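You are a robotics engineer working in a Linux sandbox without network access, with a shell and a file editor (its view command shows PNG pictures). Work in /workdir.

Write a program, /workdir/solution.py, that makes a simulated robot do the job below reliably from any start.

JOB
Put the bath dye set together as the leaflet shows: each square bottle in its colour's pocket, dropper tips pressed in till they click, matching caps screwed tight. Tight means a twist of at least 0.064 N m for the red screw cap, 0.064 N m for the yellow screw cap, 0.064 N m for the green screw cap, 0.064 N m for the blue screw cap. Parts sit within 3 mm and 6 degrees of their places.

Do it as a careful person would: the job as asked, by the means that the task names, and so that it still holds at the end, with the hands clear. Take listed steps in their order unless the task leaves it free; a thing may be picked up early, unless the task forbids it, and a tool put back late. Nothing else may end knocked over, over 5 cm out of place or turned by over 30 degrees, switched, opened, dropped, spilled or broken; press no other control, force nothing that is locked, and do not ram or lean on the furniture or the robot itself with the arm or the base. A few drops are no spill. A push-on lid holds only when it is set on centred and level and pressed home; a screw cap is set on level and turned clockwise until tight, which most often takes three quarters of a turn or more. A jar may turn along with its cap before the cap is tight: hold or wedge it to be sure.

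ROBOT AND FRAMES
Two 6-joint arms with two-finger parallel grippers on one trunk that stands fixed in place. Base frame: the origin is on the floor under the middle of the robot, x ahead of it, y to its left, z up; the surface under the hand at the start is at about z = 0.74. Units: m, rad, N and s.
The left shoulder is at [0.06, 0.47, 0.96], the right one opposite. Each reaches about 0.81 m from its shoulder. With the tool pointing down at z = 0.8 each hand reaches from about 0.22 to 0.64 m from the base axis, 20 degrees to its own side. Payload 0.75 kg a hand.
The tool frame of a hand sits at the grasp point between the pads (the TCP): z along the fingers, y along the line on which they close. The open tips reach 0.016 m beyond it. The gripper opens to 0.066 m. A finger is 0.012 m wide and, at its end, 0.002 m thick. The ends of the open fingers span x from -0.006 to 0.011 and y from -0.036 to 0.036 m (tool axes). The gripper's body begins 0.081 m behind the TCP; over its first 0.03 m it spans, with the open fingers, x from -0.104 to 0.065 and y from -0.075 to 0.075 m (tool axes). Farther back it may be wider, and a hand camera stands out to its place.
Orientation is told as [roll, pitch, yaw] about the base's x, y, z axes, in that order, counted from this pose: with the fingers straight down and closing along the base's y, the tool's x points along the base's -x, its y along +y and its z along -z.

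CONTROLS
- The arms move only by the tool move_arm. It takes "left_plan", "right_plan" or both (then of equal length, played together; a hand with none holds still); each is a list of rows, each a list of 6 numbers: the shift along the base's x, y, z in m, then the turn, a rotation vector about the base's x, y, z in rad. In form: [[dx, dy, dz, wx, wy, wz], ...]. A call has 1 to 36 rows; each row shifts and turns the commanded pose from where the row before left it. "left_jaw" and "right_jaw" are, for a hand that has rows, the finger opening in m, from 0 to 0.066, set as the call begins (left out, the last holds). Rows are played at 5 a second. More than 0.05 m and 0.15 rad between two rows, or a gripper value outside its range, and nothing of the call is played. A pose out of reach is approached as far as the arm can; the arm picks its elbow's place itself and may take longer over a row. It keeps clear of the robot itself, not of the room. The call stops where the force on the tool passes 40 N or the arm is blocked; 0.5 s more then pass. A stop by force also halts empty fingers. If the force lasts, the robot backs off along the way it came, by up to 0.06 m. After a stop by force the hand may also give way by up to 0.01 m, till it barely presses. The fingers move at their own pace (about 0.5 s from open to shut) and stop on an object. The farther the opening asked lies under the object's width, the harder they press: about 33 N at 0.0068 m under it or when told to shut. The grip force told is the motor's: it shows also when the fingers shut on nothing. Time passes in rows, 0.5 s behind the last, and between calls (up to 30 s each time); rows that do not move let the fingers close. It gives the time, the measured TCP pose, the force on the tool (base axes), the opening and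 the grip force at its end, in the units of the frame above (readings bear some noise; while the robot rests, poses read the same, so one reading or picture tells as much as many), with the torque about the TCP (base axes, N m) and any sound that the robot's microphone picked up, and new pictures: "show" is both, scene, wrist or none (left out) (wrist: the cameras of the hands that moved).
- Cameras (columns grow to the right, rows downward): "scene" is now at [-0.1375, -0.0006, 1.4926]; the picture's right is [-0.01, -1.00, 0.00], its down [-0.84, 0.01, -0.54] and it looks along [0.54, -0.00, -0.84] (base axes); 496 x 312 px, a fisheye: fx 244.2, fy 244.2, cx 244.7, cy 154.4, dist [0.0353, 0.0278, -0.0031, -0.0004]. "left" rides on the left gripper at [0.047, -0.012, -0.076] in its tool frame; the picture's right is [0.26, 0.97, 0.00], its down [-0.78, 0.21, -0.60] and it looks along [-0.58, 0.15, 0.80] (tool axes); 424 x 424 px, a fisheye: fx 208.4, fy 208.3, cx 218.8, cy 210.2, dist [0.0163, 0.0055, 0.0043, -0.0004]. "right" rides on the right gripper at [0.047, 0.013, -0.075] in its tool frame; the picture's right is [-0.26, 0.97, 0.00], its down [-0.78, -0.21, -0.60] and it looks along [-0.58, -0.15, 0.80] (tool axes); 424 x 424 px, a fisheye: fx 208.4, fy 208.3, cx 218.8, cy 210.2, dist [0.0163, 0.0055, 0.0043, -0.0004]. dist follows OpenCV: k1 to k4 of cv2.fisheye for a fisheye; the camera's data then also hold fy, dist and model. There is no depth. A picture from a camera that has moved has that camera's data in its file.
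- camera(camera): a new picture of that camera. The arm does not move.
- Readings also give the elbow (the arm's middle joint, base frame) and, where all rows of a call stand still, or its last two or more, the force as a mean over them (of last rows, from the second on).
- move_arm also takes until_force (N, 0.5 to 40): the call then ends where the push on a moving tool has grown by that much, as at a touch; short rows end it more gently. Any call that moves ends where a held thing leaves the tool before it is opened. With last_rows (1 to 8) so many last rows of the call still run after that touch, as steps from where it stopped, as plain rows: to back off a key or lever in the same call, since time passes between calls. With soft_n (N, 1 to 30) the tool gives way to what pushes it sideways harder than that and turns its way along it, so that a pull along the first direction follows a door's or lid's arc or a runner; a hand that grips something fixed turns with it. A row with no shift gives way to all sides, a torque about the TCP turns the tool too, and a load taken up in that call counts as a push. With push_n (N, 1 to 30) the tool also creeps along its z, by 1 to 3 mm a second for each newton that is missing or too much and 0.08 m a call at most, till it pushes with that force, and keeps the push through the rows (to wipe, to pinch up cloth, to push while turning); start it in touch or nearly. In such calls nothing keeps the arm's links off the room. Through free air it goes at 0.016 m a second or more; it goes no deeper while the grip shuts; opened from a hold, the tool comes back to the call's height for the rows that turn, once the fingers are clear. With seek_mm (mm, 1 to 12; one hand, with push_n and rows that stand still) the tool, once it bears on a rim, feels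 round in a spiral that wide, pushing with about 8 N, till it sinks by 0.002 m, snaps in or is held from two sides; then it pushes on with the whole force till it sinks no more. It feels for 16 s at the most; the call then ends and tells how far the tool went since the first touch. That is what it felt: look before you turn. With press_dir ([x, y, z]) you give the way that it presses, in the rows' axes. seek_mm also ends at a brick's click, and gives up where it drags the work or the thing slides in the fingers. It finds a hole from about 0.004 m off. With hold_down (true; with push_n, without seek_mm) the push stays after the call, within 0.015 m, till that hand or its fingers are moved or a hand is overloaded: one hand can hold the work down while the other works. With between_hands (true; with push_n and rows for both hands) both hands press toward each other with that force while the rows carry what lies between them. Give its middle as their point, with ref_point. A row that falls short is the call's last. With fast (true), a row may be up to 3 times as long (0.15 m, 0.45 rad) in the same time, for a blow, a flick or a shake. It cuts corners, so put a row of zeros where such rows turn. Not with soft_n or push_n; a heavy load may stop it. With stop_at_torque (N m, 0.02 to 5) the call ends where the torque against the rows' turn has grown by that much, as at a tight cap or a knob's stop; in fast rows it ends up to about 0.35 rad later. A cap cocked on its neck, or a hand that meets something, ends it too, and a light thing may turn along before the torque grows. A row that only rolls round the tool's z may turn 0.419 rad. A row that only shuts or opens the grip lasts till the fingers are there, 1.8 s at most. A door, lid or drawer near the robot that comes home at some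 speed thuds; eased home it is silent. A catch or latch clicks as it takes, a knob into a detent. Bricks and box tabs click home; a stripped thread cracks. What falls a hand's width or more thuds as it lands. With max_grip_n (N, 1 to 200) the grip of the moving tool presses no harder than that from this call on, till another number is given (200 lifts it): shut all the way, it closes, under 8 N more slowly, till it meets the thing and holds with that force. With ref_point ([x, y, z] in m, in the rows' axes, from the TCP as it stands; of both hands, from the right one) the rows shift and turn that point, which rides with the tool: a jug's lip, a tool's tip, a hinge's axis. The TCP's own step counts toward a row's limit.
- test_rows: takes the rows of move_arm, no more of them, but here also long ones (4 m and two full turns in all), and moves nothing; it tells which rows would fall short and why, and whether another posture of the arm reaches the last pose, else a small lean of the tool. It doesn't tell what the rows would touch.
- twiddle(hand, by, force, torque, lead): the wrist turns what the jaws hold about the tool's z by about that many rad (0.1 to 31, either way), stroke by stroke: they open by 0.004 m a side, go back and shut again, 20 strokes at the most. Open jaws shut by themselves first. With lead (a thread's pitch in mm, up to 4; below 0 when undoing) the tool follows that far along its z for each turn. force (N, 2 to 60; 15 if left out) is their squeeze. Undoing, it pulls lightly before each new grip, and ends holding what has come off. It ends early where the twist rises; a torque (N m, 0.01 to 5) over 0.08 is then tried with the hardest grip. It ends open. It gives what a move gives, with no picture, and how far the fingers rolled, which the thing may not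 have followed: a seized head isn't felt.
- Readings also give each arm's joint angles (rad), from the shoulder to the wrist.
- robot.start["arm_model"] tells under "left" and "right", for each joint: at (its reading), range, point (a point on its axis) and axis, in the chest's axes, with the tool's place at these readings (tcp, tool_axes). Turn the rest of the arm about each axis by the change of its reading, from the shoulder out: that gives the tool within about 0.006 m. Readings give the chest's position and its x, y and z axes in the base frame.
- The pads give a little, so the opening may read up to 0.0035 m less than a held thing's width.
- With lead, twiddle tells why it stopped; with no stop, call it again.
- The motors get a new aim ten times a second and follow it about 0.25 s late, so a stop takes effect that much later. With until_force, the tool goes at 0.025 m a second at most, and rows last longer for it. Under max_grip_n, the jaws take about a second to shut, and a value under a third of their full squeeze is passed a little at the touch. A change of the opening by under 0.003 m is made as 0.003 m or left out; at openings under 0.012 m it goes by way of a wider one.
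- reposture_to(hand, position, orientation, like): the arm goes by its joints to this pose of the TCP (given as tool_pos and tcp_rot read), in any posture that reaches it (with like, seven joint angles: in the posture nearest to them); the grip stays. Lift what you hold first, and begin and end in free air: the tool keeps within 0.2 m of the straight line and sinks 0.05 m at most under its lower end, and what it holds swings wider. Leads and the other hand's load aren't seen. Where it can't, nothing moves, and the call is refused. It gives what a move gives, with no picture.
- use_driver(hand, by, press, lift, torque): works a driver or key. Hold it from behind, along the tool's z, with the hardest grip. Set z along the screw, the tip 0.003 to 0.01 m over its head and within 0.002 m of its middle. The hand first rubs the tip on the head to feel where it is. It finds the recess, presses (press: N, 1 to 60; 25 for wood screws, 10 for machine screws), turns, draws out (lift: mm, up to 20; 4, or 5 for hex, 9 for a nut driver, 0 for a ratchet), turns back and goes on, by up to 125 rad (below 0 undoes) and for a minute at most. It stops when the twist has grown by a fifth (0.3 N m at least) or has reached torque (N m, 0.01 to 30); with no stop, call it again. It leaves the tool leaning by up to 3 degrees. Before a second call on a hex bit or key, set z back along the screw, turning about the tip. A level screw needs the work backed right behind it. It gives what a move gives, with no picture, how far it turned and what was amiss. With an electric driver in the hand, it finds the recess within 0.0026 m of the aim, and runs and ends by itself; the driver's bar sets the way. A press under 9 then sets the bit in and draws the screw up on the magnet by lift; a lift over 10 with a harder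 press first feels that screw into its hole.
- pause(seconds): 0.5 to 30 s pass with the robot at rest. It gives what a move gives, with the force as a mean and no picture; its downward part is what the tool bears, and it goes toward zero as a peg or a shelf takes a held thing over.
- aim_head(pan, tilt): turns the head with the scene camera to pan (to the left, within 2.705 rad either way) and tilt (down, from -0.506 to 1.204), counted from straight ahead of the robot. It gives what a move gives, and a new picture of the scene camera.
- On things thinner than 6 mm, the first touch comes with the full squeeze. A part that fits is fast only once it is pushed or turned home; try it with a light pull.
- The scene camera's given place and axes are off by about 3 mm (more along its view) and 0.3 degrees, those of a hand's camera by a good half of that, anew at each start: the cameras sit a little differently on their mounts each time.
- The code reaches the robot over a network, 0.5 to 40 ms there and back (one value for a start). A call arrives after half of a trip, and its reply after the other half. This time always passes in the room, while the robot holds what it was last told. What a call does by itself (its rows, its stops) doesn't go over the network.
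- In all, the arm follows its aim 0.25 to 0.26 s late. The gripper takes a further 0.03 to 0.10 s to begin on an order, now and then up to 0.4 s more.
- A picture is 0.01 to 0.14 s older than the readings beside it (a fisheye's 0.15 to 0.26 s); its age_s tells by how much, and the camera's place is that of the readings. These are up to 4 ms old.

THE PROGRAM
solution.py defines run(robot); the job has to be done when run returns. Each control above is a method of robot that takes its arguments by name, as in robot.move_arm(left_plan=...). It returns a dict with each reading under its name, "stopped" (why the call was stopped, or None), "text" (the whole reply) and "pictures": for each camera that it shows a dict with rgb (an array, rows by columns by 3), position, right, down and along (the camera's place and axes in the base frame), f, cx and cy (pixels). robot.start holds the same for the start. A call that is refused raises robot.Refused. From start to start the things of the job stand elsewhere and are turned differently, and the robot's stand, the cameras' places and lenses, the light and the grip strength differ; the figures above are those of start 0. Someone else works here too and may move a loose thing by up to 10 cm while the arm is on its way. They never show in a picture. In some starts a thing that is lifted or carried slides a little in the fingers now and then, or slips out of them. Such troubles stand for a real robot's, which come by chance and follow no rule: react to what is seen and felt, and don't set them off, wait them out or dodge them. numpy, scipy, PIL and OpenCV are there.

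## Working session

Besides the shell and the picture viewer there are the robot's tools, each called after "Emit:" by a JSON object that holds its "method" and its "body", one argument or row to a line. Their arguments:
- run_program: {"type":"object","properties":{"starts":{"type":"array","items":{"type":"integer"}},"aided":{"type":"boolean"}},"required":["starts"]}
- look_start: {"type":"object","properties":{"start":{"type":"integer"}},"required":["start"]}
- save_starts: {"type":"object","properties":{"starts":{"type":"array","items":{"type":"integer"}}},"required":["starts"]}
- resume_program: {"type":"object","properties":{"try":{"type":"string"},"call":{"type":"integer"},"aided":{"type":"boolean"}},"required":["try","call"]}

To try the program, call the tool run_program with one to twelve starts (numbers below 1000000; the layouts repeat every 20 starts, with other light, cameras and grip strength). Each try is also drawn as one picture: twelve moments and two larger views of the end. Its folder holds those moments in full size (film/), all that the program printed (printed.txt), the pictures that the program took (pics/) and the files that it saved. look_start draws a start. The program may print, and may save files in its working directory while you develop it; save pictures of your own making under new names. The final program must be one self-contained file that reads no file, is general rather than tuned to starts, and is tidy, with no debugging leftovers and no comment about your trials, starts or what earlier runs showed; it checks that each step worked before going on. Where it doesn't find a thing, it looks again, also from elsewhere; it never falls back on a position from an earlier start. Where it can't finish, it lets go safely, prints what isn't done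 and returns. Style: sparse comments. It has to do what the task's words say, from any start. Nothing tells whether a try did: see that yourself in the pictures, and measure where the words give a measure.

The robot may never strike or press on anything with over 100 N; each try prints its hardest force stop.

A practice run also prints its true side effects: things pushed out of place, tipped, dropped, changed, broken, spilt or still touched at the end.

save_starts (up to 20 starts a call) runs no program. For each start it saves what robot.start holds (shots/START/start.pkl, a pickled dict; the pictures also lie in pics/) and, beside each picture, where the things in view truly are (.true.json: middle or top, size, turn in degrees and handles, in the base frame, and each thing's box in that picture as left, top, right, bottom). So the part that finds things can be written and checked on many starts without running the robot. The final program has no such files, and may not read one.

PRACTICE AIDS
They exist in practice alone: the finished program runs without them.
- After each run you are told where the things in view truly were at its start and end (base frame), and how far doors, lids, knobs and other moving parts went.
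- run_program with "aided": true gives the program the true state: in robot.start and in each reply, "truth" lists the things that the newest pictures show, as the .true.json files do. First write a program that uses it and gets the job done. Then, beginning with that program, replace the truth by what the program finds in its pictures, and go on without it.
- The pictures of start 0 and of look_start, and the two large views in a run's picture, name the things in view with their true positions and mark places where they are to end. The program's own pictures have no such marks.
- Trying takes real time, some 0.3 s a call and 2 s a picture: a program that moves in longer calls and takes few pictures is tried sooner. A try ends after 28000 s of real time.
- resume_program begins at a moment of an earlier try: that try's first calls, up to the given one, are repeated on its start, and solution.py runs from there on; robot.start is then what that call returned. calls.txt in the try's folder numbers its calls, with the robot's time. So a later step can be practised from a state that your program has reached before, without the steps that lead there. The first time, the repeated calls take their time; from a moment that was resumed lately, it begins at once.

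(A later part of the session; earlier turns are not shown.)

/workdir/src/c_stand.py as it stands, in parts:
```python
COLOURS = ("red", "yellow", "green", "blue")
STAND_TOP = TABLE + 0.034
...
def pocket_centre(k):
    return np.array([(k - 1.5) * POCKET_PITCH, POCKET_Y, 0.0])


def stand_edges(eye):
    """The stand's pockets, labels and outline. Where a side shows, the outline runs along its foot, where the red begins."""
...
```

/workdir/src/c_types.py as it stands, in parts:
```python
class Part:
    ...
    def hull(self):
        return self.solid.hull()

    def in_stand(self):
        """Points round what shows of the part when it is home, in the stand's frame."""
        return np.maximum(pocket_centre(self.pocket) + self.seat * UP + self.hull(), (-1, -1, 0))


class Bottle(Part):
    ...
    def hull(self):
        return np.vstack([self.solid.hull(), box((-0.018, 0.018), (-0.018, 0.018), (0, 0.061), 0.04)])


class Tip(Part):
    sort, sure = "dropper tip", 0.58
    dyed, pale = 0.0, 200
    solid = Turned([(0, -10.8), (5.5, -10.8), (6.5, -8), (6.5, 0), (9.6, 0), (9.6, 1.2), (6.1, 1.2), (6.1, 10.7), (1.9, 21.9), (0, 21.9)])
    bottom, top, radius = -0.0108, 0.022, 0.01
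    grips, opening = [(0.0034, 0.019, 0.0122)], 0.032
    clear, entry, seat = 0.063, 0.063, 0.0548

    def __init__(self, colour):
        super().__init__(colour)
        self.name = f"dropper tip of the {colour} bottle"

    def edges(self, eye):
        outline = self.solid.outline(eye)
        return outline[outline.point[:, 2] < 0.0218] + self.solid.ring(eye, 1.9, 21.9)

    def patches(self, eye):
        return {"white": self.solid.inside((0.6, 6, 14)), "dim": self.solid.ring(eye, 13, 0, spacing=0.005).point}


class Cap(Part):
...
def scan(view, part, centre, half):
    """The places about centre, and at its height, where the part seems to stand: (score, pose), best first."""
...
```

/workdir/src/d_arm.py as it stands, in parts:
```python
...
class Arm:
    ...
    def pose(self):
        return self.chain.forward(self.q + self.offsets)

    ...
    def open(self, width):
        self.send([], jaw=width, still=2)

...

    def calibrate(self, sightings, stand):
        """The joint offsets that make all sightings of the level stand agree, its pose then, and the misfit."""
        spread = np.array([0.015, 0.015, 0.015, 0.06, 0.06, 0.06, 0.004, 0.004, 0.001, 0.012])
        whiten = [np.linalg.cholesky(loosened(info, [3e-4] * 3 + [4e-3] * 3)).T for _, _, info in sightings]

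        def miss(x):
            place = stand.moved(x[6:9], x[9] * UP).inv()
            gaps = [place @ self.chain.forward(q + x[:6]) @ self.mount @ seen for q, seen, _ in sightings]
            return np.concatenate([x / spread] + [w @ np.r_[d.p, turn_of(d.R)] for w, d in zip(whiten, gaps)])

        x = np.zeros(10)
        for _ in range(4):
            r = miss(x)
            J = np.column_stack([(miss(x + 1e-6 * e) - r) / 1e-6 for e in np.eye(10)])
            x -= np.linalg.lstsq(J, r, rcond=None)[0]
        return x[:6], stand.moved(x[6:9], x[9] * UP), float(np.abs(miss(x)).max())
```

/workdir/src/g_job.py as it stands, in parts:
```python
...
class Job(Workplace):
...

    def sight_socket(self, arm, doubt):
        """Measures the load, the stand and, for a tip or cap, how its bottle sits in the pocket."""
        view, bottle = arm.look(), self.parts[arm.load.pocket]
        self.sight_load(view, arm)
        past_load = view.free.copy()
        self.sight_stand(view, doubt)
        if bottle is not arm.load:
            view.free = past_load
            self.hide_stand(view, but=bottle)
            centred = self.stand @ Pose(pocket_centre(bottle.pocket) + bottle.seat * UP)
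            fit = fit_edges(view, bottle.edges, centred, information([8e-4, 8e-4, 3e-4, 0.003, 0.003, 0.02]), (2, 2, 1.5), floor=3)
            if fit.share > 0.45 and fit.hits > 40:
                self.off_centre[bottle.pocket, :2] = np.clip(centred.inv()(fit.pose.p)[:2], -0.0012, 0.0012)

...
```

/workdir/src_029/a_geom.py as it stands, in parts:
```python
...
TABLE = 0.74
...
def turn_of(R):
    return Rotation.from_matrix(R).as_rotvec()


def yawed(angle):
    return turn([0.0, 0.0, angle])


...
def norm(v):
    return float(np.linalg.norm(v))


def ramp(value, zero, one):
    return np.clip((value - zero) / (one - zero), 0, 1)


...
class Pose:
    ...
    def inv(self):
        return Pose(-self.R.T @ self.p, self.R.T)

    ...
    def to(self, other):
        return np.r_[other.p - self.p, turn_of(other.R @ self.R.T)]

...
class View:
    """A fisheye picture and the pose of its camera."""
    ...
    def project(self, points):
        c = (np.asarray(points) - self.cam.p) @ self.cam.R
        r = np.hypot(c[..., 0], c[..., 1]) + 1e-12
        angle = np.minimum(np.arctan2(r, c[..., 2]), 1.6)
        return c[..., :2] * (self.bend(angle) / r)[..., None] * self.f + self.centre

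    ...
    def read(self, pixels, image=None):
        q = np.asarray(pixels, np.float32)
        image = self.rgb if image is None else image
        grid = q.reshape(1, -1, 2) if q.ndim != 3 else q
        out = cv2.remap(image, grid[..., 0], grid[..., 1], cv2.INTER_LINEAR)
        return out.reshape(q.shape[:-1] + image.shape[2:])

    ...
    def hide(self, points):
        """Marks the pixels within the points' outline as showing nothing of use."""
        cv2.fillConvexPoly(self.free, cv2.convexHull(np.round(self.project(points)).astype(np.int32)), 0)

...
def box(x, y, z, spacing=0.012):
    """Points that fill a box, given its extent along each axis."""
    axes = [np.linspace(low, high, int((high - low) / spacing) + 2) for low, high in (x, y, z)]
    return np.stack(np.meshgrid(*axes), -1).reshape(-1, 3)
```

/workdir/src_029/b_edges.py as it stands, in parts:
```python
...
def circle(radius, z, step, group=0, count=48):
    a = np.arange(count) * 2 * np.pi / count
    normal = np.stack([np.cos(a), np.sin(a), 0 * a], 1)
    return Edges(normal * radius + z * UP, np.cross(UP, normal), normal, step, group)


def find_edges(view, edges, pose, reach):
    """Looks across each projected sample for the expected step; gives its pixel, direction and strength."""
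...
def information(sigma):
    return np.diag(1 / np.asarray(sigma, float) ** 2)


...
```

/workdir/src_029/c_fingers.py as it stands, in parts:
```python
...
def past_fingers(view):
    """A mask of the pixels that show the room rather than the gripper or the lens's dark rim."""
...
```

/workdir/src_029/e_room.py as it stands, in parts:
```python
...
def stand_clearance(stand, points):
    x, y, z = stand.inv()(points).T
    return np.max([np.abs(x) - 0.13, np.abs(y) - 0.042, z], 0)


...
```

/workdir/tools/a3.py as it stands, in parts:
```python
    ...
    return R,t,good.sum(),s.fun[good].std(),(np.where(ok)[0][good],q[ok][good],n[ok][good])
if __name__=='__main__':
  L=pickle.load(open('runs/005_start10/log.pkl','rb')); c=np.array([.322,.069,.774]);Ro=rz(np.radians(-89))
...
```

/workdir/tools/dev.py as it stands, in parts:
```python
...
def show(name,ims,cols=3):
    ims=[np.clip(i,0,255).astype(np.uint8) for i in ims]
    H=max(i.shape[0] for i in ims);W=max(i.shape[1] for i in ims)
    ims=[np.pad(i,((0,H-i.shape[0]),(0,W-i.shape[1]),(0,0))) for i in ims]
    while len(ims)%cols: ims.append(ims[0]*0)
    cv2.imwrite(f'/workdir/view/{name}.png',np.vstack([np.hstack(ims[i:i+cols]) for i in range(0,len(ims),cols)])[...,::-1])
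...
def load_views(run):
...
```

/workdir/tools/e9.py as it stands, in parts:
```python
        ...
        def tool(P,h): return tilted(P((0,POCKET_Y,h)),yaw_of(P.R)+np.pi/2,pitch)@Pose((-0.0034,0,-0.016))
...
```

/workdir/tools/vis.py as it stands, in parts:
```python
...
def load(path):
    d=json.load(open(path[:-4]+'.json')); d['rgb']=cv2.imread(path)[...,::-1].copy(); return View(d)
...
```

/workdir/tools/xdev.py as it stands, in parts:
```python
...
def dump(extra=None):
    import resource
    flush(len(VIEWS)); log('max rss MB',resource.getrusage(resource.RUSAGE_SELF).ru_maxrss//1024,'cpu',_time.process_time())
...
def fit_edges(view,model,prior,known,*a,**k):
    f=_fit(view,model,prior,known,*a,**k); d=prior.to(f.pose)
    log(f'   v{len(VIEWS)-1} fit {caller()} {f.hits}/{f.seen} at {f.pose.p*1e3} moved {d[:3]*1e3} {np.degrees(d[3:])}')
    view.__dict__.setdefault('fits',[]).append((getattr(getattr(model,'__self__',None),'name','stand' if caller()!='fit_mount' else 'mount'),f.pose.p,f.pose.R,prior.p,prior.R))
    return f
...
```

View /workdir/view/f.png

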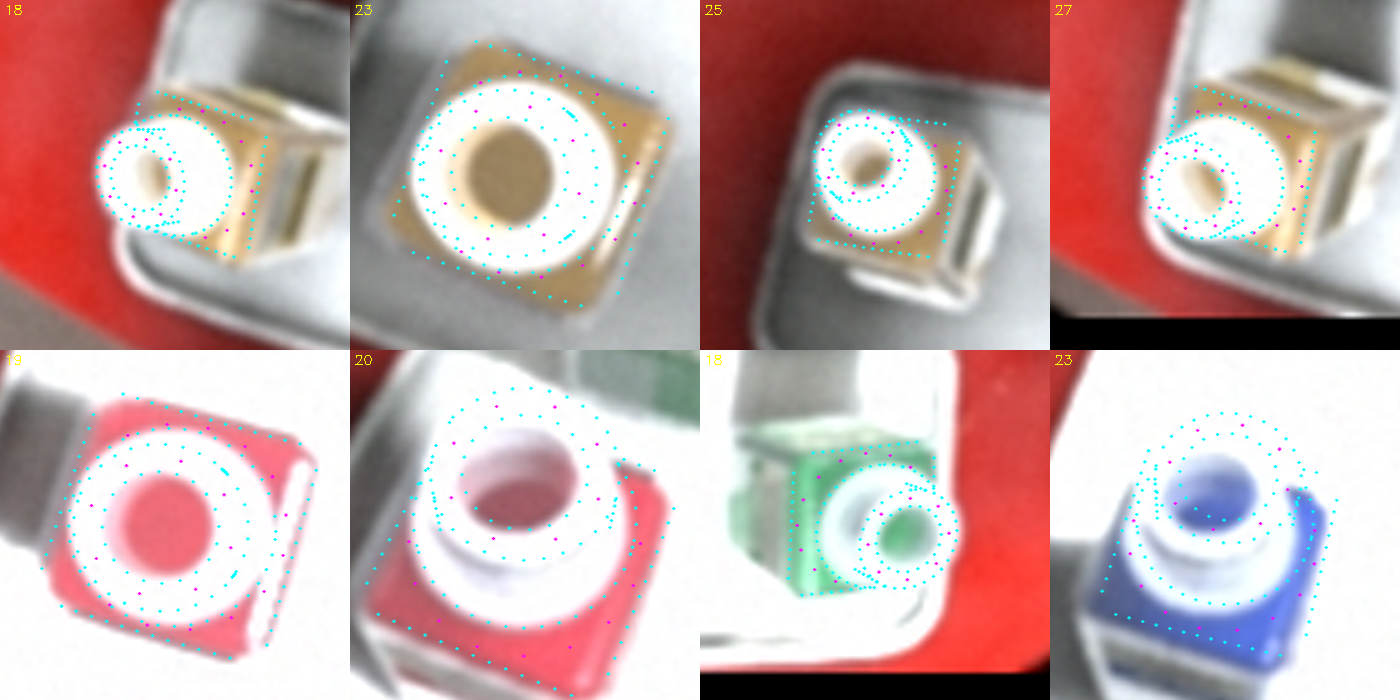

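```bash
cd /workdir && cat > tools/mkbench.py <<'E'
exec(open('/workdir/tools/dev.py').read())
out=[]
for d in sorted(glob.glob('/workdir/runs/029_start*')+glob.glob('/workdir/runs/030_start*')+['/workdir/runs/028_start2','/workdir/runs/028_start3']):
    run=d.split('/')[-1]; V,_=load_views(run); n=0; k=0
    for i,v in enumerate(V):
        if v.tag in('search','sight') and v.truth:
            if v.tag=='search':
                k+=1
                if k>5: continue
            dd={a:x for a,x in v.__dict__.items() if a not in('free',)}; dd['rgb']=v.rgb.astype(np.uint8); dd['run']=run; dd['i']=i
            for a in list(dd):
                if isinstance(dd[a],Pose): dd[a]=('pose',dd[a].p,dd[a].R)
            out.append(cv2.imencode('.png',dd.pop('rgb'))[1]); out[-1]=(dd,out[-1]); n+=1
    print(run,n,k)
pickle.dump(out,open('/workdir/bench.pkl','wb'))
E
python3 tools/mkbench.py; ls -la bench.pkl; python3 - <<'E'
import pickle
B=pickle.load(open('/workdir/bench.pkl','rb'))
d=B[5][0]; print({k:(v if k not in('truth',) else v[:3]) for k,v in d.items()})
E
```

```text
028_start2 38 6
028_start3 38 2
029_start1 43 2
029_start10 38 2
029_start12 41 3
029_start13 0 0
029_start16 38 2
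029_start5 39 2
029_start7 34 2
029_start8 5 1
029_start9 40 2
030_start11 40 2
030_start13 40 2
030_start14 8 32
030_start15 39 2
030_start17 11 32
030_start18 43 2
030_start25 38 2
030_start4 44 2
030_start6 41 2
030_start8 48 2
-rw-r--r-- 1 agent agent 174884495 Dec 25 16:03 bench.pkl
{'f': array([208.4, 208.3]), 'centre': array([218.8, 210.2]), 'k': array([ 0.0163,  0.0055,  0.0043, -0.0004]), 'cam': ('pose', array([0.25231152, 0.17928595, 0.94859375]), array([[-0.25683563,  0.77442671,  0.57818572],
       [ 0.9664316 ,  0.20997105,  0.14806121],
       [-0.00673971,  0.59680434, -0.80235849]])), 'tool': ('pose', array([0.30103282, 0.18997786, 0.87198609]), array([[-9.99998703e-01, -5.29541159e-04,  1.52101167e-03],
       [-5.38784365e-04,  9.99981353e-01, -6.08304455e-03],
       [-1.51776209e-03, -6.08385616e-03, -9.99980341e-01]])), 'q': array([0.84637216, 0.2122993 , 1.95422706, 0.0054747 , 1.00080534,
       0.88447314]), 'gap': 0.0522, 'truth': [{'name': 'dye stand', 'centre': [0.337, -0.031, 0.757], 'size': [0.26, 0.084, 0.034], 'yaw': -89.0, 'tilt': 0, 'foot_top_z': [0.74, 0.774]}, {'name': 'red stock bottle', 'centre': [0.344, 0.061, 0.788], 'size': [0.034, 0.034, 0.076], 'yaw': 1.0, 'tilt': 0, 'foot_top_z': [0.75, 0.826]}, {'name': 'yellow stock bottle', 'centre': [0.345, -0.001, 0.788], 'size': [0.034, 0.034, 0.076], 'yaw': -90.0, 'tilt': 0, 'foot_top_z': [0.75, 0.826]}], 'side': 'left', 'call': 120, 'load': None, 'held': ('pose', array([3.75571036e-03, 5.30616608e-05, 5.70111379e-02]), array([[-9.99974221e-01, -1.83954807e-04, -7.17804959e-03],
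       [-1.73340415e-04,  9.99998891e-01, -1.47932344e-03],
       [ 7.17831376e-03, -1.47804106e-03, -9.99973143e-01]])), 'fits': [('green bottle', array([0.25427168, 0.18894111, 0.74296514]), array([[ 9.99252259e-01, -3.86477424e-02, -1.12927766e-03],
       [ 3.86526562e-02,  9.99241592e-01,  4.71312692e-03],
       [ 9.46269492e-04, -4.75325230e-03,  9.99988256e-01]]), array([0.25485618, 0.18852686, 0.744     ]), array([[1., 0., 0.],
       [0., 1., 0.],
       [0., 0., 1.]]))], 'tag': 'sight', 'run': '028_start2', 'i': 20}
```

```bash
cd /workdir && cat > tools/bench.py <<'E'
exec(open('/workdir/tools/dev.py').read())
cv2.setNumThreads(1)
B=pickle.load(open('/workdir/bench.pkl','rb'))
def mk(item,mode=0):
    d,png=item
    v=View.__new__(View); v.__dict__.update({k:(Pose(x[1],x[2]) if isinstance(x,tuple) and len(x)==3 and x[0]=='pose' else x) for k,x in d.items()})
    rgb=cv2.imdecode(png,1).astype(np.float32)
    if mode==1 and v.run!='030_start14':
        lin=(rgb/255)**2.2; lin*=1+0.6*ramp(rgb.min(-1,keepdims=True),235,252)
        rgb=255*np.clip(cv2.GaussianBlur(lin,(0,0),0.9)*2.3*np.array([0.95,1,1.1],np.float32),0,1)**(1/2.2)
    if mode==2:
        lin=(rgb/255)**2.2
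        rgb=np.clip(255*np.clip(cv2.GaussianBlur(lin,(0,0),0.7)*0.6*np.array([1.12,1,0.82],np.float32),0,1)**(1/2.2)+np.random.RandomState(0).randn(*rgb.shape)*3,0,255)
    v.rgb=np.round(rgb).astype(np.float32); v.free=past_fingers(v); return v
def tname(part): return {'bottle':part.colour+' stock','cap':part.colour+' screw'}.get(part.sort,'dropper')
def part_named(n):
    return Tip('red') if 'tip' in n else (Bottle if n.endswith('bottle') else Cap)(n.split()[0])
def hide_true_stand(v):
    for t in v.truth:
        if t['name']=='dye stand':
            st=Pose((*t['centre'][:2],STAND_TOP),yawed(np.radians(t['yaw'])))
            for k in range(4):
                v.hide(st(pocket_centre(k)+box((-0.037,0.037),(-0.05,0.035),(-0.034,0),0.04)))
            for u in v.truth:
                if ('stock' in u['name'] or 'screw' in u['name'] or 'dropper' in u['name']) and stand_clearance(st,np.array([[*u['centre'][:2],0.76]]))[0]<0:
                    v.hide(np.array(u['centre'])+box((-.02,.02),(-.02,.02),(-u['size'][2]/2,u['size'][2]/2+.002),0.05))
def search_one(a):
    j,mode=a; v=mk(B[j],mode); hide_true_stand(v); out=[]
    spot=v.tool((0.032,0,0.17))
    sorts=[Bottle(c) for c in COLOURS] if spot[2]>0.7745 else [Tip('red')]+[Cap(c) for c in COLOURS]
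    for part in sorts:
        found=scan(v,part,np.r_[spot[:2],TABLE+0.004-part.bottom],0.18)
        T=[t for t in v.truth if tname(part) in t['name'] and t['tilt']<10 and t['foot_top_z'][0]<0.749]
        used=set()
        for t in T:
            c=np.array(t['centre']); px=v.project(c).round().astype(int)
            m=[(k,s) for k,(s,p) in enumerate(found) if norm((p.p-c)[:2])<0.014]; used|={k for k,_ in m}
            if np.abs(c-spot)[:2].max()<0.13 and 0<=px[0]<424 and 0<=px[1]<424 and v.free[px[1],px[0]]>0.5:
                out.append(('T',part.sort,part.colour,m[0][1] if m else 0,v.run,v.i,j,c))
        out+=[('F',part.sort,part.colour,s,v.run,v.i,j,p.p) for k,(s,p) in enumerate(found) if k not in used and p.p[0]<0.56]
    return out
if __name__=='__main__':
    from multiprocessing import Pool
    idx=[j for j,(d,_) in enumerate(B) if d['tag']=='search']
    for mode in map(int,sys.argv[1:]):
        with Pool(2) as p: R=sum(p.map(search_one,[(j,mode) for j in idx]),[])
        print('MODE',mode)
        for sort in('bottle','dropper tip','cap'):
            T=sorted([r for r in R if r[0]=='T' and r[1]==sort],key=lambda r:r[3]); F=sorted([r for r in R if r[0]=='F' and r[1]==sort],key=lambda r:-r[3])
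            print(sort,len(T),'true pct',np.percentile([r[3] for r in T],[2,5,10,25,50]))
            print('   low ',[(r[2],round(r[3],2),r[4][2:].replace('_start','/'),r[5]) for r in T[:9]])
            print('   false',[(r[2],round(r[3],2),r[4][2:].replace('_start','/'),r[5],np.round(r[7][:2]*1e3).astype(int).tolist()) for r in F[:7]])
        pickle.dump(R,open(f'/workdir/bench_{mode}.pkl','wb'))
E
time python3 tools/bench.py 0 1 2
```

```text
MODE 0
bottle 65 true pct [0.11 0.51 0.61 0.69 0.76]
   low  [('yellow', 0, '0/14', 24), ('yellow', 0, '0/14', 26), ('yellow', 0.38, '0/14', 25), ('yellow', 0.51, '0/14', 27), ('yellow', 0.54, '0/14', 18), ('green', 0.6, '0/14', 18), ('red', 0.6, '0/14', 18), ('blue', 0.62, '9/9', 11), ('blue', 0.63, '0/14', 24)]
   false [('green', 0.47, '0/17', 27, [395, 203]), ('red', 0.4, '0/17', 25, [423, 137]), ('red', 0.4, '0/14', 27, [375, 294]), ('red', 0.39, '0/17', 27, [422, 153]), ('green', 0.38, '0/17', 25, [398, 200]), ('blue', 0.38, '0/17', 26, [393, 374]), ('red', 0.37, '0/14', 26, [444, 702])]
dropper tip 65 true pct [0.61 0.65 0.65 0.68 0.72]
   low  [('red', 0.54, '9/12', 34), ('red', 0.6, '9/12', 56), ('red', 0.64, '9/10', 34), ('red', 0.65, '8/3', 37), ('red', 0.65, '0/25', 40), ('red', 0.65, '9/5', 38), ('red', 0.65, '0/25', 40), ('red', 0.66, '9/5', 38), ('red', 0.66, '0/25', 40)]
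   false [('red', 0.65, '0/17', 14, [390, 235]), ('red', 0.6, '0/25', 16, [381, 208]), ('red', 0.6, '8/3', 14, [304, 200]), ('red', 0.52, '0/25', 16, [412, 216]), ('red', 0.51, '0/17', 14, [523, 384]), ('red', 0.51, '0/17', 14, [529, 178]), ('red', 0.5, '9/12', 14, [380, 248])]
cap 82 true pct [0.66 0.69 0.71 0.77 0.85]
   low  [('green', 0.65, '9/10', 34), ('green', 0.65, '0/25', 40), ('green', 0.66, '9/1', 31), ('green', 0.69, '0/13', 34), ('green', 0.69, '9/16', 38), ('green', 0.7, '8/2', 34), ('green', 0.71, '8/2', 50), ('green', 0.71, '9/12', 56), ('green', 0.71, '9/12', 34)]
   false [('red', 0.87, '0/13', 14, [449, 329]), ('red', 0.85, '0/17', 14, [393, 323]), ('blue', 0.84, '8/3', 14, [305, 369]), ('red', 0.84, '9/12', 14, [368, 337]), ('blue', 0.81, '0/25', 16, [381, 377]), ('red', 0.81, '0/25', 16, [384, 297]), ('red', 0.8, '8/3', 14, [305, 289])]
MODE 1
bottle 65 true pct [0.11 0.39 0.53 0.69 0.74]
   low  [('yellow', 0, '0/14', 24), ('yellow', 0, '0/14', 26), ('yellow', 0.38, '9/8', 11), ('yellow', 0.38, '0/14', 25), ('yellow', 0.4, '0/8', 11), ('yellow', 0.51, '0/14', 27), ('red', 0.52, '0/11', 11), ('yellow', 0.54, '0/14', 18), ('green', 0.59, '9/9', 11)]
   false [('green', 0.51, '0/17', 27, [395, 205]), ('red', 0.44, '0/17', 27, [424, 153]), ('red', 0.44, '0/17', 25, [425, 137]), ('red', 0.43, '0/15', 14, [403, 165]), ('green', 0.41, '0/17', 25, [395, 196]), ('red', 0.4, '0/17', 26, [424, 130]), ('red', 0.4, '9/9', 11, [351, 360])]
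dropper tip 65 true pct [0.61 0.62 0.64 0.65 0.68]
   low  [('red', 0.59, '9/12', 56), ('red', 0.61, '0/25', 40), ('red', 0.62, '0/6', 34), ('red', 0.62, '0/25', 40), ('red', 0.62, '9/12', 34), ('red', 0.63, '9/12', 34), ('red', 0.64, '9/5', 38), ('red', 0.64, '0/25', 40), ('red', 0.64, '9/9', 28)]
   false [('red', 0.54, '0/13', 14, [468, 434]), ('red', 0.53, '0/13', 14, [483, 245]), ('red', 0.5, '0/8', 35, [198, -73]), ('red', 0.5, '9/12', 34, [382, -311]), ('red', 0.49, '8/3', 14, [343, 237]), ('red', 0.49, '0/25', 16, [417, 241]), ('red', 0.48, '0/25', 40, [377, -371])]
cap 82 true pct [0.68 0.7  0.73 0.8  0.87]
   low  [('green', 0.65, '0/25', 40), ('green', 0.67, '9/1', 31), ('green', 0.68, '9/10', 34), ('green', 0.7, '0/18', 30), ('green', 0.7, '0/13', 34), ('green', 0.71, '9/16', 38), ('green', 0.72, '9/12', 34), ('green', 0.73, '9/12', 56), ('green', 0.73, '9/9', 28)]
   false [('blue', 0.88, '8/3', 14, [305, 369]), ('red', 0.87, '0/13', 14, [449, 329]), ('red', 0.82, '8/3', 14, [305, 288]), ('blue', 0.81, '9/12', 14, [353, 416]), ('red', 0.79, '0/17', 14, [392, 323]), ('blue', 0.79, '0/17', 14, [393, 403]), ('red', 0.76, '9/12', 14, [368, 338])]
MODE 2
bottle 65 true pct [0.13 0.57 0.59 0.67 0.71]
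   low  [('blue', 0, '9/9', 11), ('yellow', 0, '0/14', 24), ('yellow', 0.46, '0/14', 26), ('blue', 0.56, '0/14', 24), ('blue', 0.57, '9/1', 14), ('green', 0.58, '0/14', 18), ('red', 0.58, '0/14', 18), ('blue', 0.6, '0/14', 18), ('yellow', 0.61, '0/14', 27)]
   false [('green', 0.47, '0/17', 27, [395, 203]), ('yellow', 0.43, '9/16', 14, [379, 419]), ('red', 0.4, '0/14', 26, [444, 702]), ('red', 0.39, '0/17', 25, [423, 142]), ('green', 0.39, '0/17', 25, [395, 196]), ('red', 0.38, '0/17', 27, [422, 153]), ('red', 0.37, '0/17', 26, [423, 130])]
dropper tip 65 true pct [0.45 0.57 0.62 0.64 0.7 ]
   low  [('red', 0.35, '9/10', 34), ('red', 0.41, '9/10', 34), ('red', 0.55, '9/10', 34), ('red', 0.57, '9/12', 56), ('red', 0.58, '9/12', 34), ('red', 0.61, '0/25', 40), ('red', 0.62, '9/5', 38), ('red', 0.63, '8/3', 37), ('red', 0.63, '0/25', 40)]
   false [('red', 0.56, '0/25', 16, [410, 214]), ('red', 0.54, '8/3', 14, [336, 211]), ('red', 0.53, '8/3', 14, [304, 200]), ('red', 0.51, '0/17', 14, [392, 237]), ('red', 0.48, '0/13', 14, [483, 245]), ('red', 0.47, '0/17', 14, [521, 384]), ('red', 0.45, '9/12', 14, [514, 434])]
cap 82 true pct [0.59 0.63 0.64 0.72 0.8 ]
   low  [('green', 0.54, '9/10', 34), ('green', 0.58, '0/25', 40), ('green', 0.59, '9/1', 31), ('green', 0.61, '8/2', 34), ('green', 0.63, '9/16', 38), ('green', 0.63, '8/2', 51), ('green', 0.63, '0/13', 34), ('green', 0.64, '8/2', 50), ('green', 0.64, '0/18', 30)]
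   false [('red', 0.83, '0/25', 16, [384, 298]), ('red', 0.8, '0/13', 14, [449, 329]), ('red', 0.8, '9/12', 14, [368, 337]), ('red', 0.79, '0/17', 14, [394, 323]), ('red', 0.77, '8/3', 14, [308, 289]), ('yellow', 0.69, '8/3', 14, [305, 451]), ('green', 0.6, '0/13', 14, [455, 249])]
real	5m52.755s
user	10m26.745s
sys	0m2.314s
```

```bash
cd /workdir && rm -rf src_030 && cp -r src src_030 && cat > tools/bench2.py <<'E'
src=open('/workdir/tools/bench.py').read().split("if __name__")[0]; exec(src)
def sight_one(a):
    j,mode=a; d=B[j][0]
    if not d.get('fits'): return None
    name,p,R,p0,R0=d['fits'][0]; part=part_named(name); v=mk(B[j],mode)
    found=scan(v,part,np.r_[p[:2]+0.0012,TABLE+0.004-part.bottom],0.018)
    if not found: return (part.sort,part.colour,0,0,np.zeros(3),d['run'],d['i'],j)
    s,st=found[0]
    fit=fit_edges(v,part.edges,st,information([0.004,0.004,0.003,0.01,0.01,0.1]),REACHES,floor=3)
    return (part.sort,part.colour,s,fit.share,fit.pose.p-p,d['run'],d['i'],j)
REACHES=eval(os.environ.get('REACHES','(3,2,2)'))
if __name__=='__main__':
    from multiprocessing import Pool
    idx=[j for j,(d,_) in enumerate(B) if d['tag']=='sight']
    for mode in map(int,sys.argv[1:]):
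        with Pool(2) as p: R=[r for r in p.map(sight_one,[(j,mode) for j in idx]) if r]
        print('MODE',mode)
        for sort in('bottle','dropper tip','cap'):
            T=[r for r in R if r[0]==sort]
            print(sort,len(T),'score',np.percentile([r[2] for r in T],[0,2,5,10,50]),'share',np.percentile([r[3] for r in T],[0,2,5,10,50]),'xy',np.percentile([1e3*norm(r[4][:2]) for r in T],[50,90,98,100]),'z',np.percentile([1e3*r[4][2] for r in T],[0,5,50,95,100]))
            print('   low share',[(r[1],round(r[2],2),round(r[3],2),r[5][2:].replace('_start','/'),r[6]) for r in sorted(T,key=lambda r:r[3])[:7]])
            print('   low score',[(r[1],round(r[2],2),round(r[3],2),r[5][2:].replace('_start','/'),r[6]) for r in sorted(T,key=lambda r:r[2])[:5]])
E
time python3 tools/bench2.py 0 1 2
```

```text
MODE 0
bottle 191 score [0.46 0.7  0.74 0.75 0.79] share [0.3  0.44 0.52 0.6  0.7 ] xy [0.25 1.13 2.2  2.46] z [-1.19 -0.57  0.04  2.58  5.32]
   low share [('red', 0.78, 0.3, '0/18', 12), ('green', 0.82, 0.35, '0/25', 29), ('red', 0.79, 0.36, '9/12', 15), ('red', 0.78, 0.4, '0/13', 15), ('red', 0.67, 0.45, '0/14', 19), ('green', 0.86, 0.47, '8/3', 26), ('green', 0.79, 0.47, '0/25', 26)]
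   low score [('yellow', 0.46, 0.67, '0/8', 17), ('yellow', 0.47, 0.7, '9/8', 17), ('red', 0.65, 0.48, '0/14', 20), ('red', 0.67, 0.45, '0/14', 19), ('yellow', 0.7, 0.74, '0/18', 17)]
dropper tip 228 score [0.47 0.54 0.62 0.65 0.77] share [0.61 0.7  0.74 0.77 0.87] xy [0.14 0.78 0.95 1.66] z [-3.08 -0.58  0.01  2.19  2.58]
   low share [('red', 0.71, 0.61, '9/5', 40), ('red', 0.53, 0.62, '9/9', 43), ('red', 0.67, 0.65, '0/8', 44), ('red', 0.66, 0.69, '9/10', 54), ('red', 0.73, 0.69, '0/18', 39), ('red', 0.68, 0.7, '0/8', 50), ('red', 0.67, 0.71, '0/25', 56)]
   low score [('red', 0.47, 0.75, '0/13', 42), ('red', 0.52, 0.73, '0/13', 56), ('red', 0.53, 0.74, '9/10', 42), ('red', 0.53, 0.62, '9/9', 43), ('red', 0.54, 0.78, '9/5', 57)]
cap 231 score [0.63 0.68 0.7  0.73 0.82] share [0.28 0.45 0.55 0.62 0.72] xy [0.17 0.77 1.28 1.74] z [-2.66 -0.74  0.35  3.75  5.96]
   low share [('yellow', 0.92, 0.28, '0/11', 68), ('blue', 0.92, 0.28, '0/11', 81), ('yellow', 0.94, 0.34, '0/18', 70), ('red', 0.89, 0.43, '0/6', 60), ('yellow', 0.83, 0.44, '9/7', 63), ('blue', 0.76, 0.46, '9/9', 78), ('red', 0.9, 0.48, '9/9', 57)]
   low score [('red', 0.63, 0.63, '9/1', 65), ('green', 0.63, 0.66, '8/2', 73), ('green', 0.64, 0.63, '8/3', 77), ('green', 0.67, 0.68, '0/15', 78), ('green', 0.68, 0.73, '9/16', 78)]
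MODE 1
bottle 191 score [0.   0.6  0.64 0.68 0.77] share [0.   0.29 0.35 0.45 0.61] xy [0.42 1.11 1.92 2.31] z [-1.54 -0.37  0.63  3.4   6.02]
   low share [('yellow', 0, 0, '9/8', 17), ('yellow', 0, 0, '0/8', 17), ('green', 0.87, 0.27, '0/25', 29), ('red', 0.79, 0.28, '9/1', 15), ('red', 0.81, 0.3, '0/13', 15), ('blue', 0.88, 0.3, '0/13', 30), ('green', 0.77, 0.32, '8/3', 23)]
   low score [('yellow', 0, 0, '9/8', 17), ('yellow', 0, 0, '0/8', 17), ('yellow', 0.53, 0.57, '0/25', 22), ('yellow', 0.58, 0.5, '0/8', 19), ('red', 0.6, 0.51, '0/25', 18)]
dropper tip 228 score [0.44 0.52 0.57 0.6  0.71] share [0.15 0.28 0.43 0.52 0.7 ] xy [0.66 2.25 2.73 3.4 ] z [-5.31 -3.83  0.7   5.52  6.86]
   low share [('red', 0.56, 0.15, '0/13', 49), ('red', 0.49, 0.17, '0/13', 42), ('red', 0.53, 0.17, '0/13', 56), ('red', 0.57, 0.2, '0/8', 50), ('red', 0.65, 0.23, '0/8', 58), ('red', 0.44, 0.32, '0/25', 42), ('red', 0.52, 0.35, '9/5', 46)]
   low score [('red', 0.44, 0.32, '0/25', 42), ('red', 0.49, 0.17, '0/13', 42), ('red', 0.5, 0.56, '9/9', 43), ('red', 0.51, 0.68, '9/5', 57), ('red', 0.52, 0.35, '9/5', 46)]
cap 231 score [0.59 0.66 0.7  0.75 0.86] share [0.14 0.28 0.42 0.48 0.67] xy [0.3  1.03 1.65 3.16] z [-3.22 -1.49  0.48  4.62  6.7 ]
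   low share [('green', 0.77, 0.14, '9/9', 73), ('green', 0.82, 0.21, '0/11', 73), ('blue', 0.63, 0.23, '0/25', 85), ('green', 0.84, 0.25, '0/4', 75), ('red', 0.9, 0.28, '0/13', 70), ('yellow', 0.63, 0.29, '0/25', 74), ('red', 0.88, 0.3, '0/4', 59)]
   low score [('yellow', 0.59, 0.66, '0/25', 72), ('green', 0.63, 0.65, '8/2', 73), ('yellow', 0.63, 0.29, '0/25', 74), ('blue', 0.63, 0.23, '0/25', 85), ('green', 0.66, 0.6, '0/25', 80)]
MODE 2
bottle 191 score [0.47 0.63 0.7  0.72 0.76] share [0.28 0.34 0.46 0.53 0.65] xy [0.38 0.95 1.71 1.98] z [-1.1  -0.73  0.28  2.44  4.91]
   low share [('red', 0.72, 0.28, '9/1', 15), ('red', 0.75, 0.32, '9/12', 15), ('red', 0.73, 0.32, '0/13', 15), ('blue', 0.81, 0.34, '0/13', 30), ('green', 0.76, 0.35, '0/25', 26), ('blue', 0.8, 0.4, '0/25', 36), ('green', 0.78, 0.41, '0/25', 29)]
   low score [('blue', 0.47, 0.54, '9/9', 24), ('yellow', 0.62, 0.64, '9/8', 17), ('yellow', 0.63, 0.71, '0/8', 17), ('red', 0.63, 0.42, '0/14', 20), ('green', 0.63, 0.56, '8/2', 20)]
dropper tip 228 score [0.   0.47 0.51 0.59 0.74] share [0.   0.46 0.61 0.69 0.81] xy [0.21 1.13 1.91 3.46] z [-4.34 -1.95  0.53  2.91  3.59]
   low share [('red', 0, 0, '9/10', 42), ('red', 0.5, 0.21, '0/13', 56), ('red', 0.49, 0.27, '8/2', 35), ('red', 0.48, 0.32, '9/10', 53), ('red', 0.65, 0.46, '0/8', 58), ('red', 0.64, 0.47, '0/8', 44), ('red', 0.65, 0.47, '0/8', 51)]
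   low score [('red', 0, 0, '9/10', 42), ('red', 0.43, 0.67, '0/11', 50), ('red', 0.43, 0.78, '8/3', 45), ('red', 0.46, 0.77, '0/15', 39), ('red', 0.46, 0.66, '0/13', 42)]
cap 231 score [0.53 0.61 0.65 0.67 0.77] share [0.31 0.4  0.49 0.54 0.66] xy [0.28 0.9  1.36 2.19] z [-2.66 -1.14  0.3   3.79  6.67]
   low share [('yellow', 0.91, 0.31, '0/11', 68), ('blue', 0.88, 0.32, '0/11', 81), ('red', 0.74, 0.33, '0/11', 60), ('yellow', 0.92, 0.35, '0/18', 70), ('yellow', 0.8, 0.4, '0/13', 78), ('yellow', 0.8, 0.41, '9/7', 63), ('green', 0.84, 0.42, '0/18', 78)]
   low score [('green', 0.53, 0.48, '8/2', 73), ('green', 0.57, 0.56, '8/3', 77), ('red', 0.59, 0.5, '9/1', 65), ('green', 0.6, 0.51, '0/15', 78), ('green', 0.61, 0.6, '9/7', 69)]
real	3m19.391s
user	5m53.684s
sys	0m29.549s
```

```bash
cd /workdir && cat > tools/k44.py <<'E'
exec(open('/workdir/tools/dev.py').read())
V,_=load_views('030_start14')
ims=[]
for i in (5,8,16,22):
    v=V[i]; v.free=past_fingers(v)
    f=[f for f in v.fits if f[0]=='stand'][-1]; pose=Pose(f[1],f[2])
    e=stand_edges(pose.inv()(v.cam.p)); found,across,st,seen=find_edges(v,e,pose,2)
    r=((v.project(pose(e.point))-found)*across).sum(1)
    for g in range(4):
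        m=(e.group==g)&seen; u=m&(st>5); print(i,g,m.sum(),u.sum(),np.percentile(r[u],[10,25,50,75,90]) if u.any() else '')
    im=np.clip(cv2.resize(v.rgb[:260],None,fx=2,fy=2,interpolation=cv2.INTER_CUBIC),0,255).astype(np.uint8)
    for q,s,k in zip(v.project(pose(e.point)),st,seen):
        if k: cv2.circle(im,tuple(np.round((q+0.25)*2*8).astype(int)),8,(0,255,255) if s>5 else (0,0,0),-1,cv2.LINE_AA,3)
    ims.append(im)
show('f',ims,2)
E
python3 tools/k44.py
```

```text
5 0 222 162 [-1.21 -1.16 -0.76 -0.7  -0.64]
5 1 160 128 [0.39 0.64 0.8  1.21 1.4 ]
5 2 152 93 [0.7  0.78 0.89 0.97 1.18]
5 3 0 0 
8 0 222 188 [-0.48 -0.44 -0.38 -0.31 -0.06]
8 1 160 86 [-0.55  0.05  0.78  0.94  1.46]
8 2 152 86 [0.02 0.08 0.16 0.71 1.9 ]
8 3 0 0 
16 0 128 113 [-0.28 -0.21 -0.12 -0.02  0.04]
16 1 121 64 [-0.83 -0.18  0.66  1.8   1.89]
16 2 143 76 [-0.13 -0.07  0.02  0.15  0.27]
16 3 0 0 
22 0 138 116 [-0.35 -0.31 -0.24 -0.19 -0.1 ]
22 1 140 75 [-0.47 -0.18  0.89  1.22  1.69]
22 2 111 60 [-0.39 -0.06  0.07  0.36  1.79]
22 3 0 0 
```

View /workdir/view/f.png

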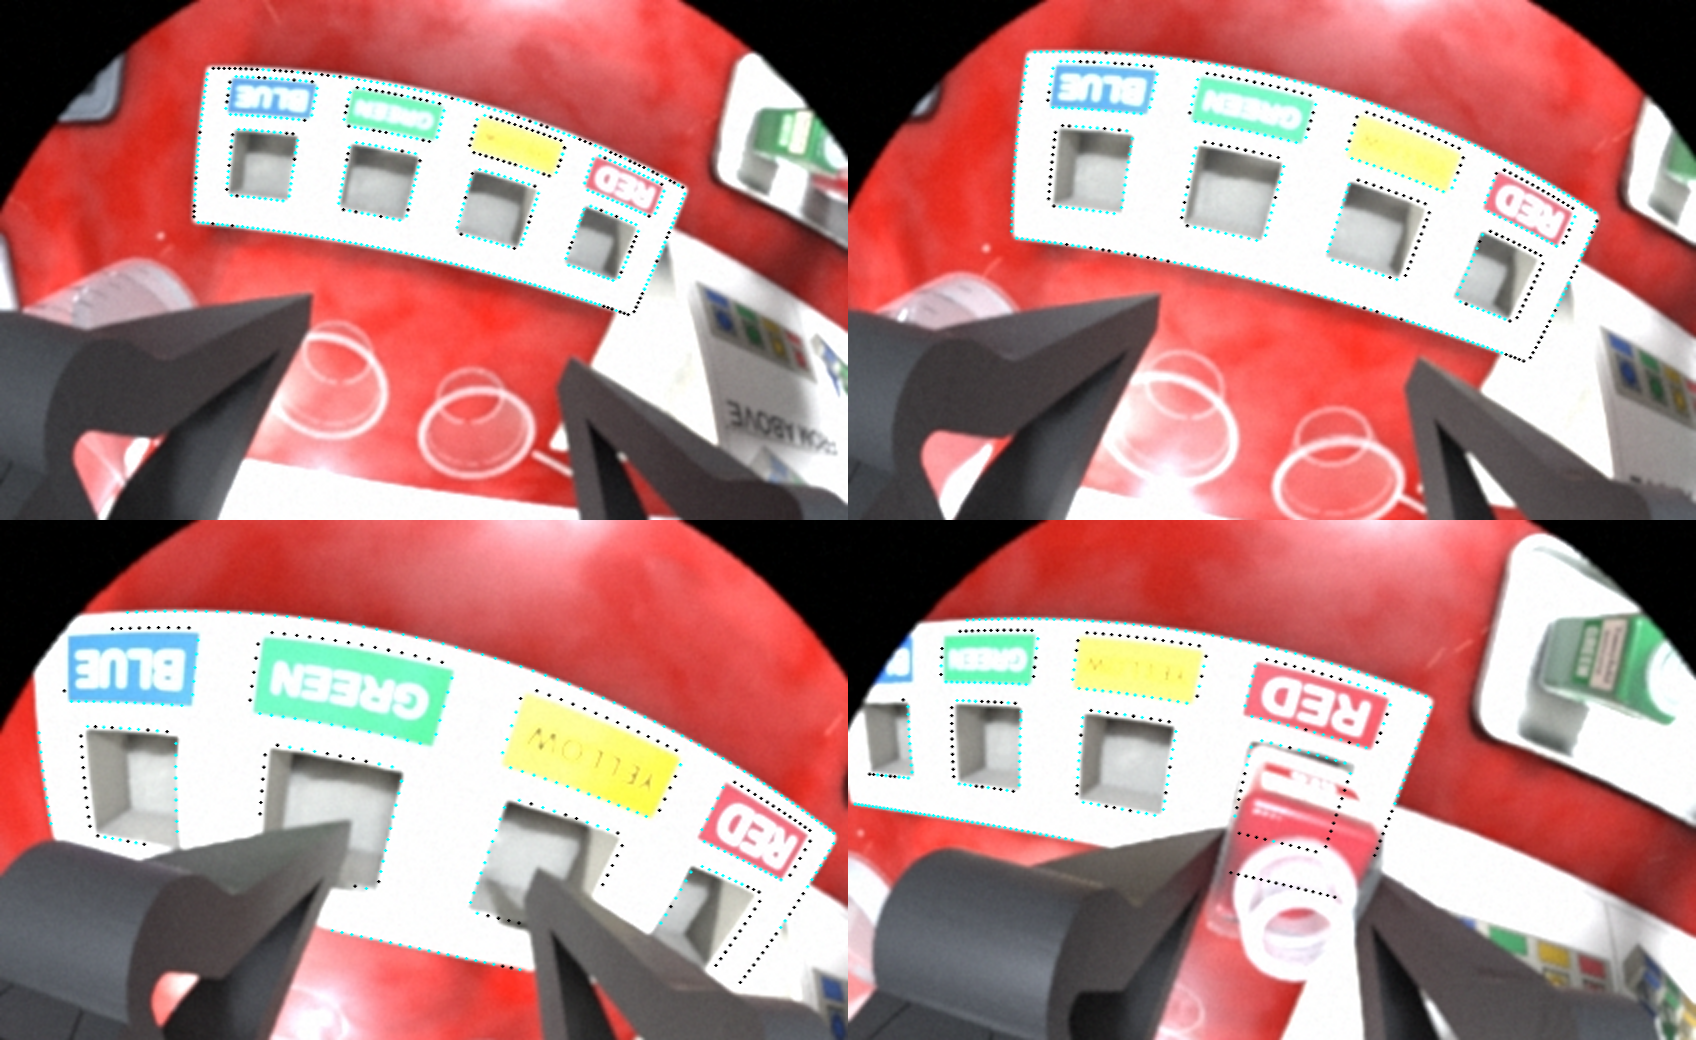

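```bash
cd /workdir && cat > tools/mkbench3.py <<'E'
exec(open('/workdir/tools/dev.py').read())
out=[]
for run in ['030_start14','030_start6','030_start4','030_start25','030_start11','029_start9','029_start5','030_start15']:
    V,_=load_views(run); n=0
    for i,v in enumerate(V):
        if v.tag in('calibrate','sight_socket','slide_stand') and getattr(v,'fits',None):
            dd={a:x for a,x in v.__dict__.items() if a not in('free',)}; dd['rgb']=v.rgb.astype(np.uint8); dd['run']=run; dd['i']=i
            for a in list(dd):
                if isinstance(dd[a],Pose): dd[a]=('pose',dd[a].p,dd[a].R)
            im=cv2.imencode('.png',dd.pop('rgb'))[1]; out.append((dd,im)); n+=1
    print(run,n)
pickle.dump(out,open('/workdir/bench3.pkl','wb'))
E
python3 tools/mkbench3.py
cat > tools/bench3.py <<'E'
src=open('/workdir/tools/bench.py').read().split("if __name__")[0].replace('bench.pkl','bench3.pkl'); exec(src)
KW=eval(os.environ.get('KW','{}'))
def stand_one(a):
    j,mode=a; d=B[j][0]
    name,p,R,p0,R0=[f for f in d['fits'] if f[0]=='stand'][-1]; v=mk(B[j],mode); st=Pose(p,R); prior=Pose(p0,R0)
    if v.tag=='calibrate':
        fit=fit_edges(v,stand_edges,prior,information([0.02]*3+[0.1]*3),(10,8,6,4,3,2,2),**KW)
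    else:
        if v.load: v.hide((v.tool@v.held)(part_named(v.load).hull()))
        for u in v.truth:
            for k,c in enumerate(COLOURS):
                if c in u['name'] and abs(u['foot_top_z'][0]-0.75)<0.0015 and 'stock' in u['name']:
                    v.hide(st(Bottle(c).in_stand()))
                    if v.load and 'cap' in v.load: v.hide(st(Cap(c).in_stand()))
        fit=fit_edges(v,stand_edges,prior,information([0.004,0.004,0.003,0.012,0.012,0.03]),(5,4,3,2,2),start=Pose(p+[4e-4,-4e-4,0],R0),**KW)
    return (v.tag,fit.share,fit.hits,fit.pose,d['run'],d['i'],st)
if __name__=='__main__':
    from multiprocessing import Pool
    ref=None
    for mode in (0,1,2):
        with Pool(2) as p: R=p.map(stand_one,[(j,mode) for j in range(len(B))])
        ref=ref or R
        for tag in('calibrate','sight_socket'):
          for bad in (False,True):
            if bad and mode: continue
            T=[(r,(q[3] if mode else q[6]).to(r[3])) for r,q in zip(R,ref) if r[0]==tag and (r[4]=='030_start14')==bad]
            print(mode,tag,'14' if bad else '',len(T),'share',np.percentile([r[1] for r,_ in T],[0,5,50]),'xy',np.percentile([1e3*norm(d[:2]) for _,d in T],[50,90,100]),'z',np.percentile([1e3*d[2] for _,d in T],[0,10,50,90,100]),'tilt',np.percentile([np.degrees(norm(d[3:5])) for _,d in T],[50,90,100]))
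        if mode==0: print([(r[5],round(r[1],2),np.round(np.degrees(turn_of(r[3].R@yawed(np.pi/2)))[:2],1).tolist(),round(r[3].p[2]*1e3,1)) for r in R if r[4]=='030_start14'])
E
time python3 tools/bench3.py
```

```text
030_start14 15
030_start6 36
030_start4 32
030_start25 38
030_start11 32
029_start9 32
029_start5 34
030_start15 36
0 calibrate  56 share [0.73 0.78 0.9 ] xy [0. 0. 0.] z [0. 0. 0. 0. 0.] tilt [0. 0. 0.]
0 calibrate 14 11 share [0.16 0.28 0.59] xy [0. 0. 0.] z [0. 0. 0. 0. 0.] tilt [0. 0. 0.]
0 sight_socket  169 share [0.76 0.83 0.94] xy [0.01 0.08 1.52] z [-0.39 -0.04  0.    0.09  1.07] tilt [0.02 0.1  0.74]
0 sight_socket 14 2 share [0.54 0.54 0.54] xy [0.14 0.24 0.26] z [-0.01  0.    0.06  0.12  0.13] tilt [0.11 0.16 0.17]
[(1, 0.49, [-1.5, -4.5], np.float64(780.2)), (2, 0.39, [-1.9, -3.0], np.float64(776.1)), (3, 0.16, [-0.6, -2.0], np.float64(771.8)), (5, 0.68, [-1.7, 0.5], np.float64(773.8)), (6, 0.52, [-0.1, -3.0], np.float64(776.4)), (7, 0.59, [0.1, -3.9], np.float64(775.4)), (8, 0.52, [0.0, -1.2], np.float64(774.4)), (10, 0.9, [3.2, 6.2], np.float64(780.3)), (11, 0.96, [0.0, 0.2], np.float64(773.9)), (12, 0.87, [-0.2, -0.2], np.float64(773.9)), (13, 0.87, [-0.0, 0.2], np.float64(773.8)), (15, 0.57, [0.2, 0.3], np.float64(772.9)), (16, 0.54, [0.2, 0.5], np.float64(773.0)), (21, 0.54, [-0.2, -0.3], np.float64(774.3)), (22, 0.55, [-0.3, -0.6], np.float64(773.4))]
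1 calibrate  56 share [0.45 0.52 0.61] xy [0.46 1.04 1.37] z [-0.37  0.48  1.64  3.33  4.9 ] tilt [1.67 3.75 4.35]
1 sight_socket  169 share [0.42 0.55 0.71] xy [0.53 1.23 2.24] z [-0.86  0.32  1.29  1.98  3.81] tilt [0.25 0.58 1.05]
2 calibrate  56 share [0.66 0.68 0.78] xy [0.05 0.13 0.27] z [-0.14 -0.01  0.13  0.36  0.72] tilt [0.13 0.45 1.3 ]
2 sight_socket  169 share [0.54 0.62 0.8 ] xy [0.1  1.74 2.64] z [-0.35  0.01  0.22  0.76  4.12] tilt [0.1  0.55 1.1 ]
real	0m33.037s
user	1m0.186s
sys	0m4.411s
```

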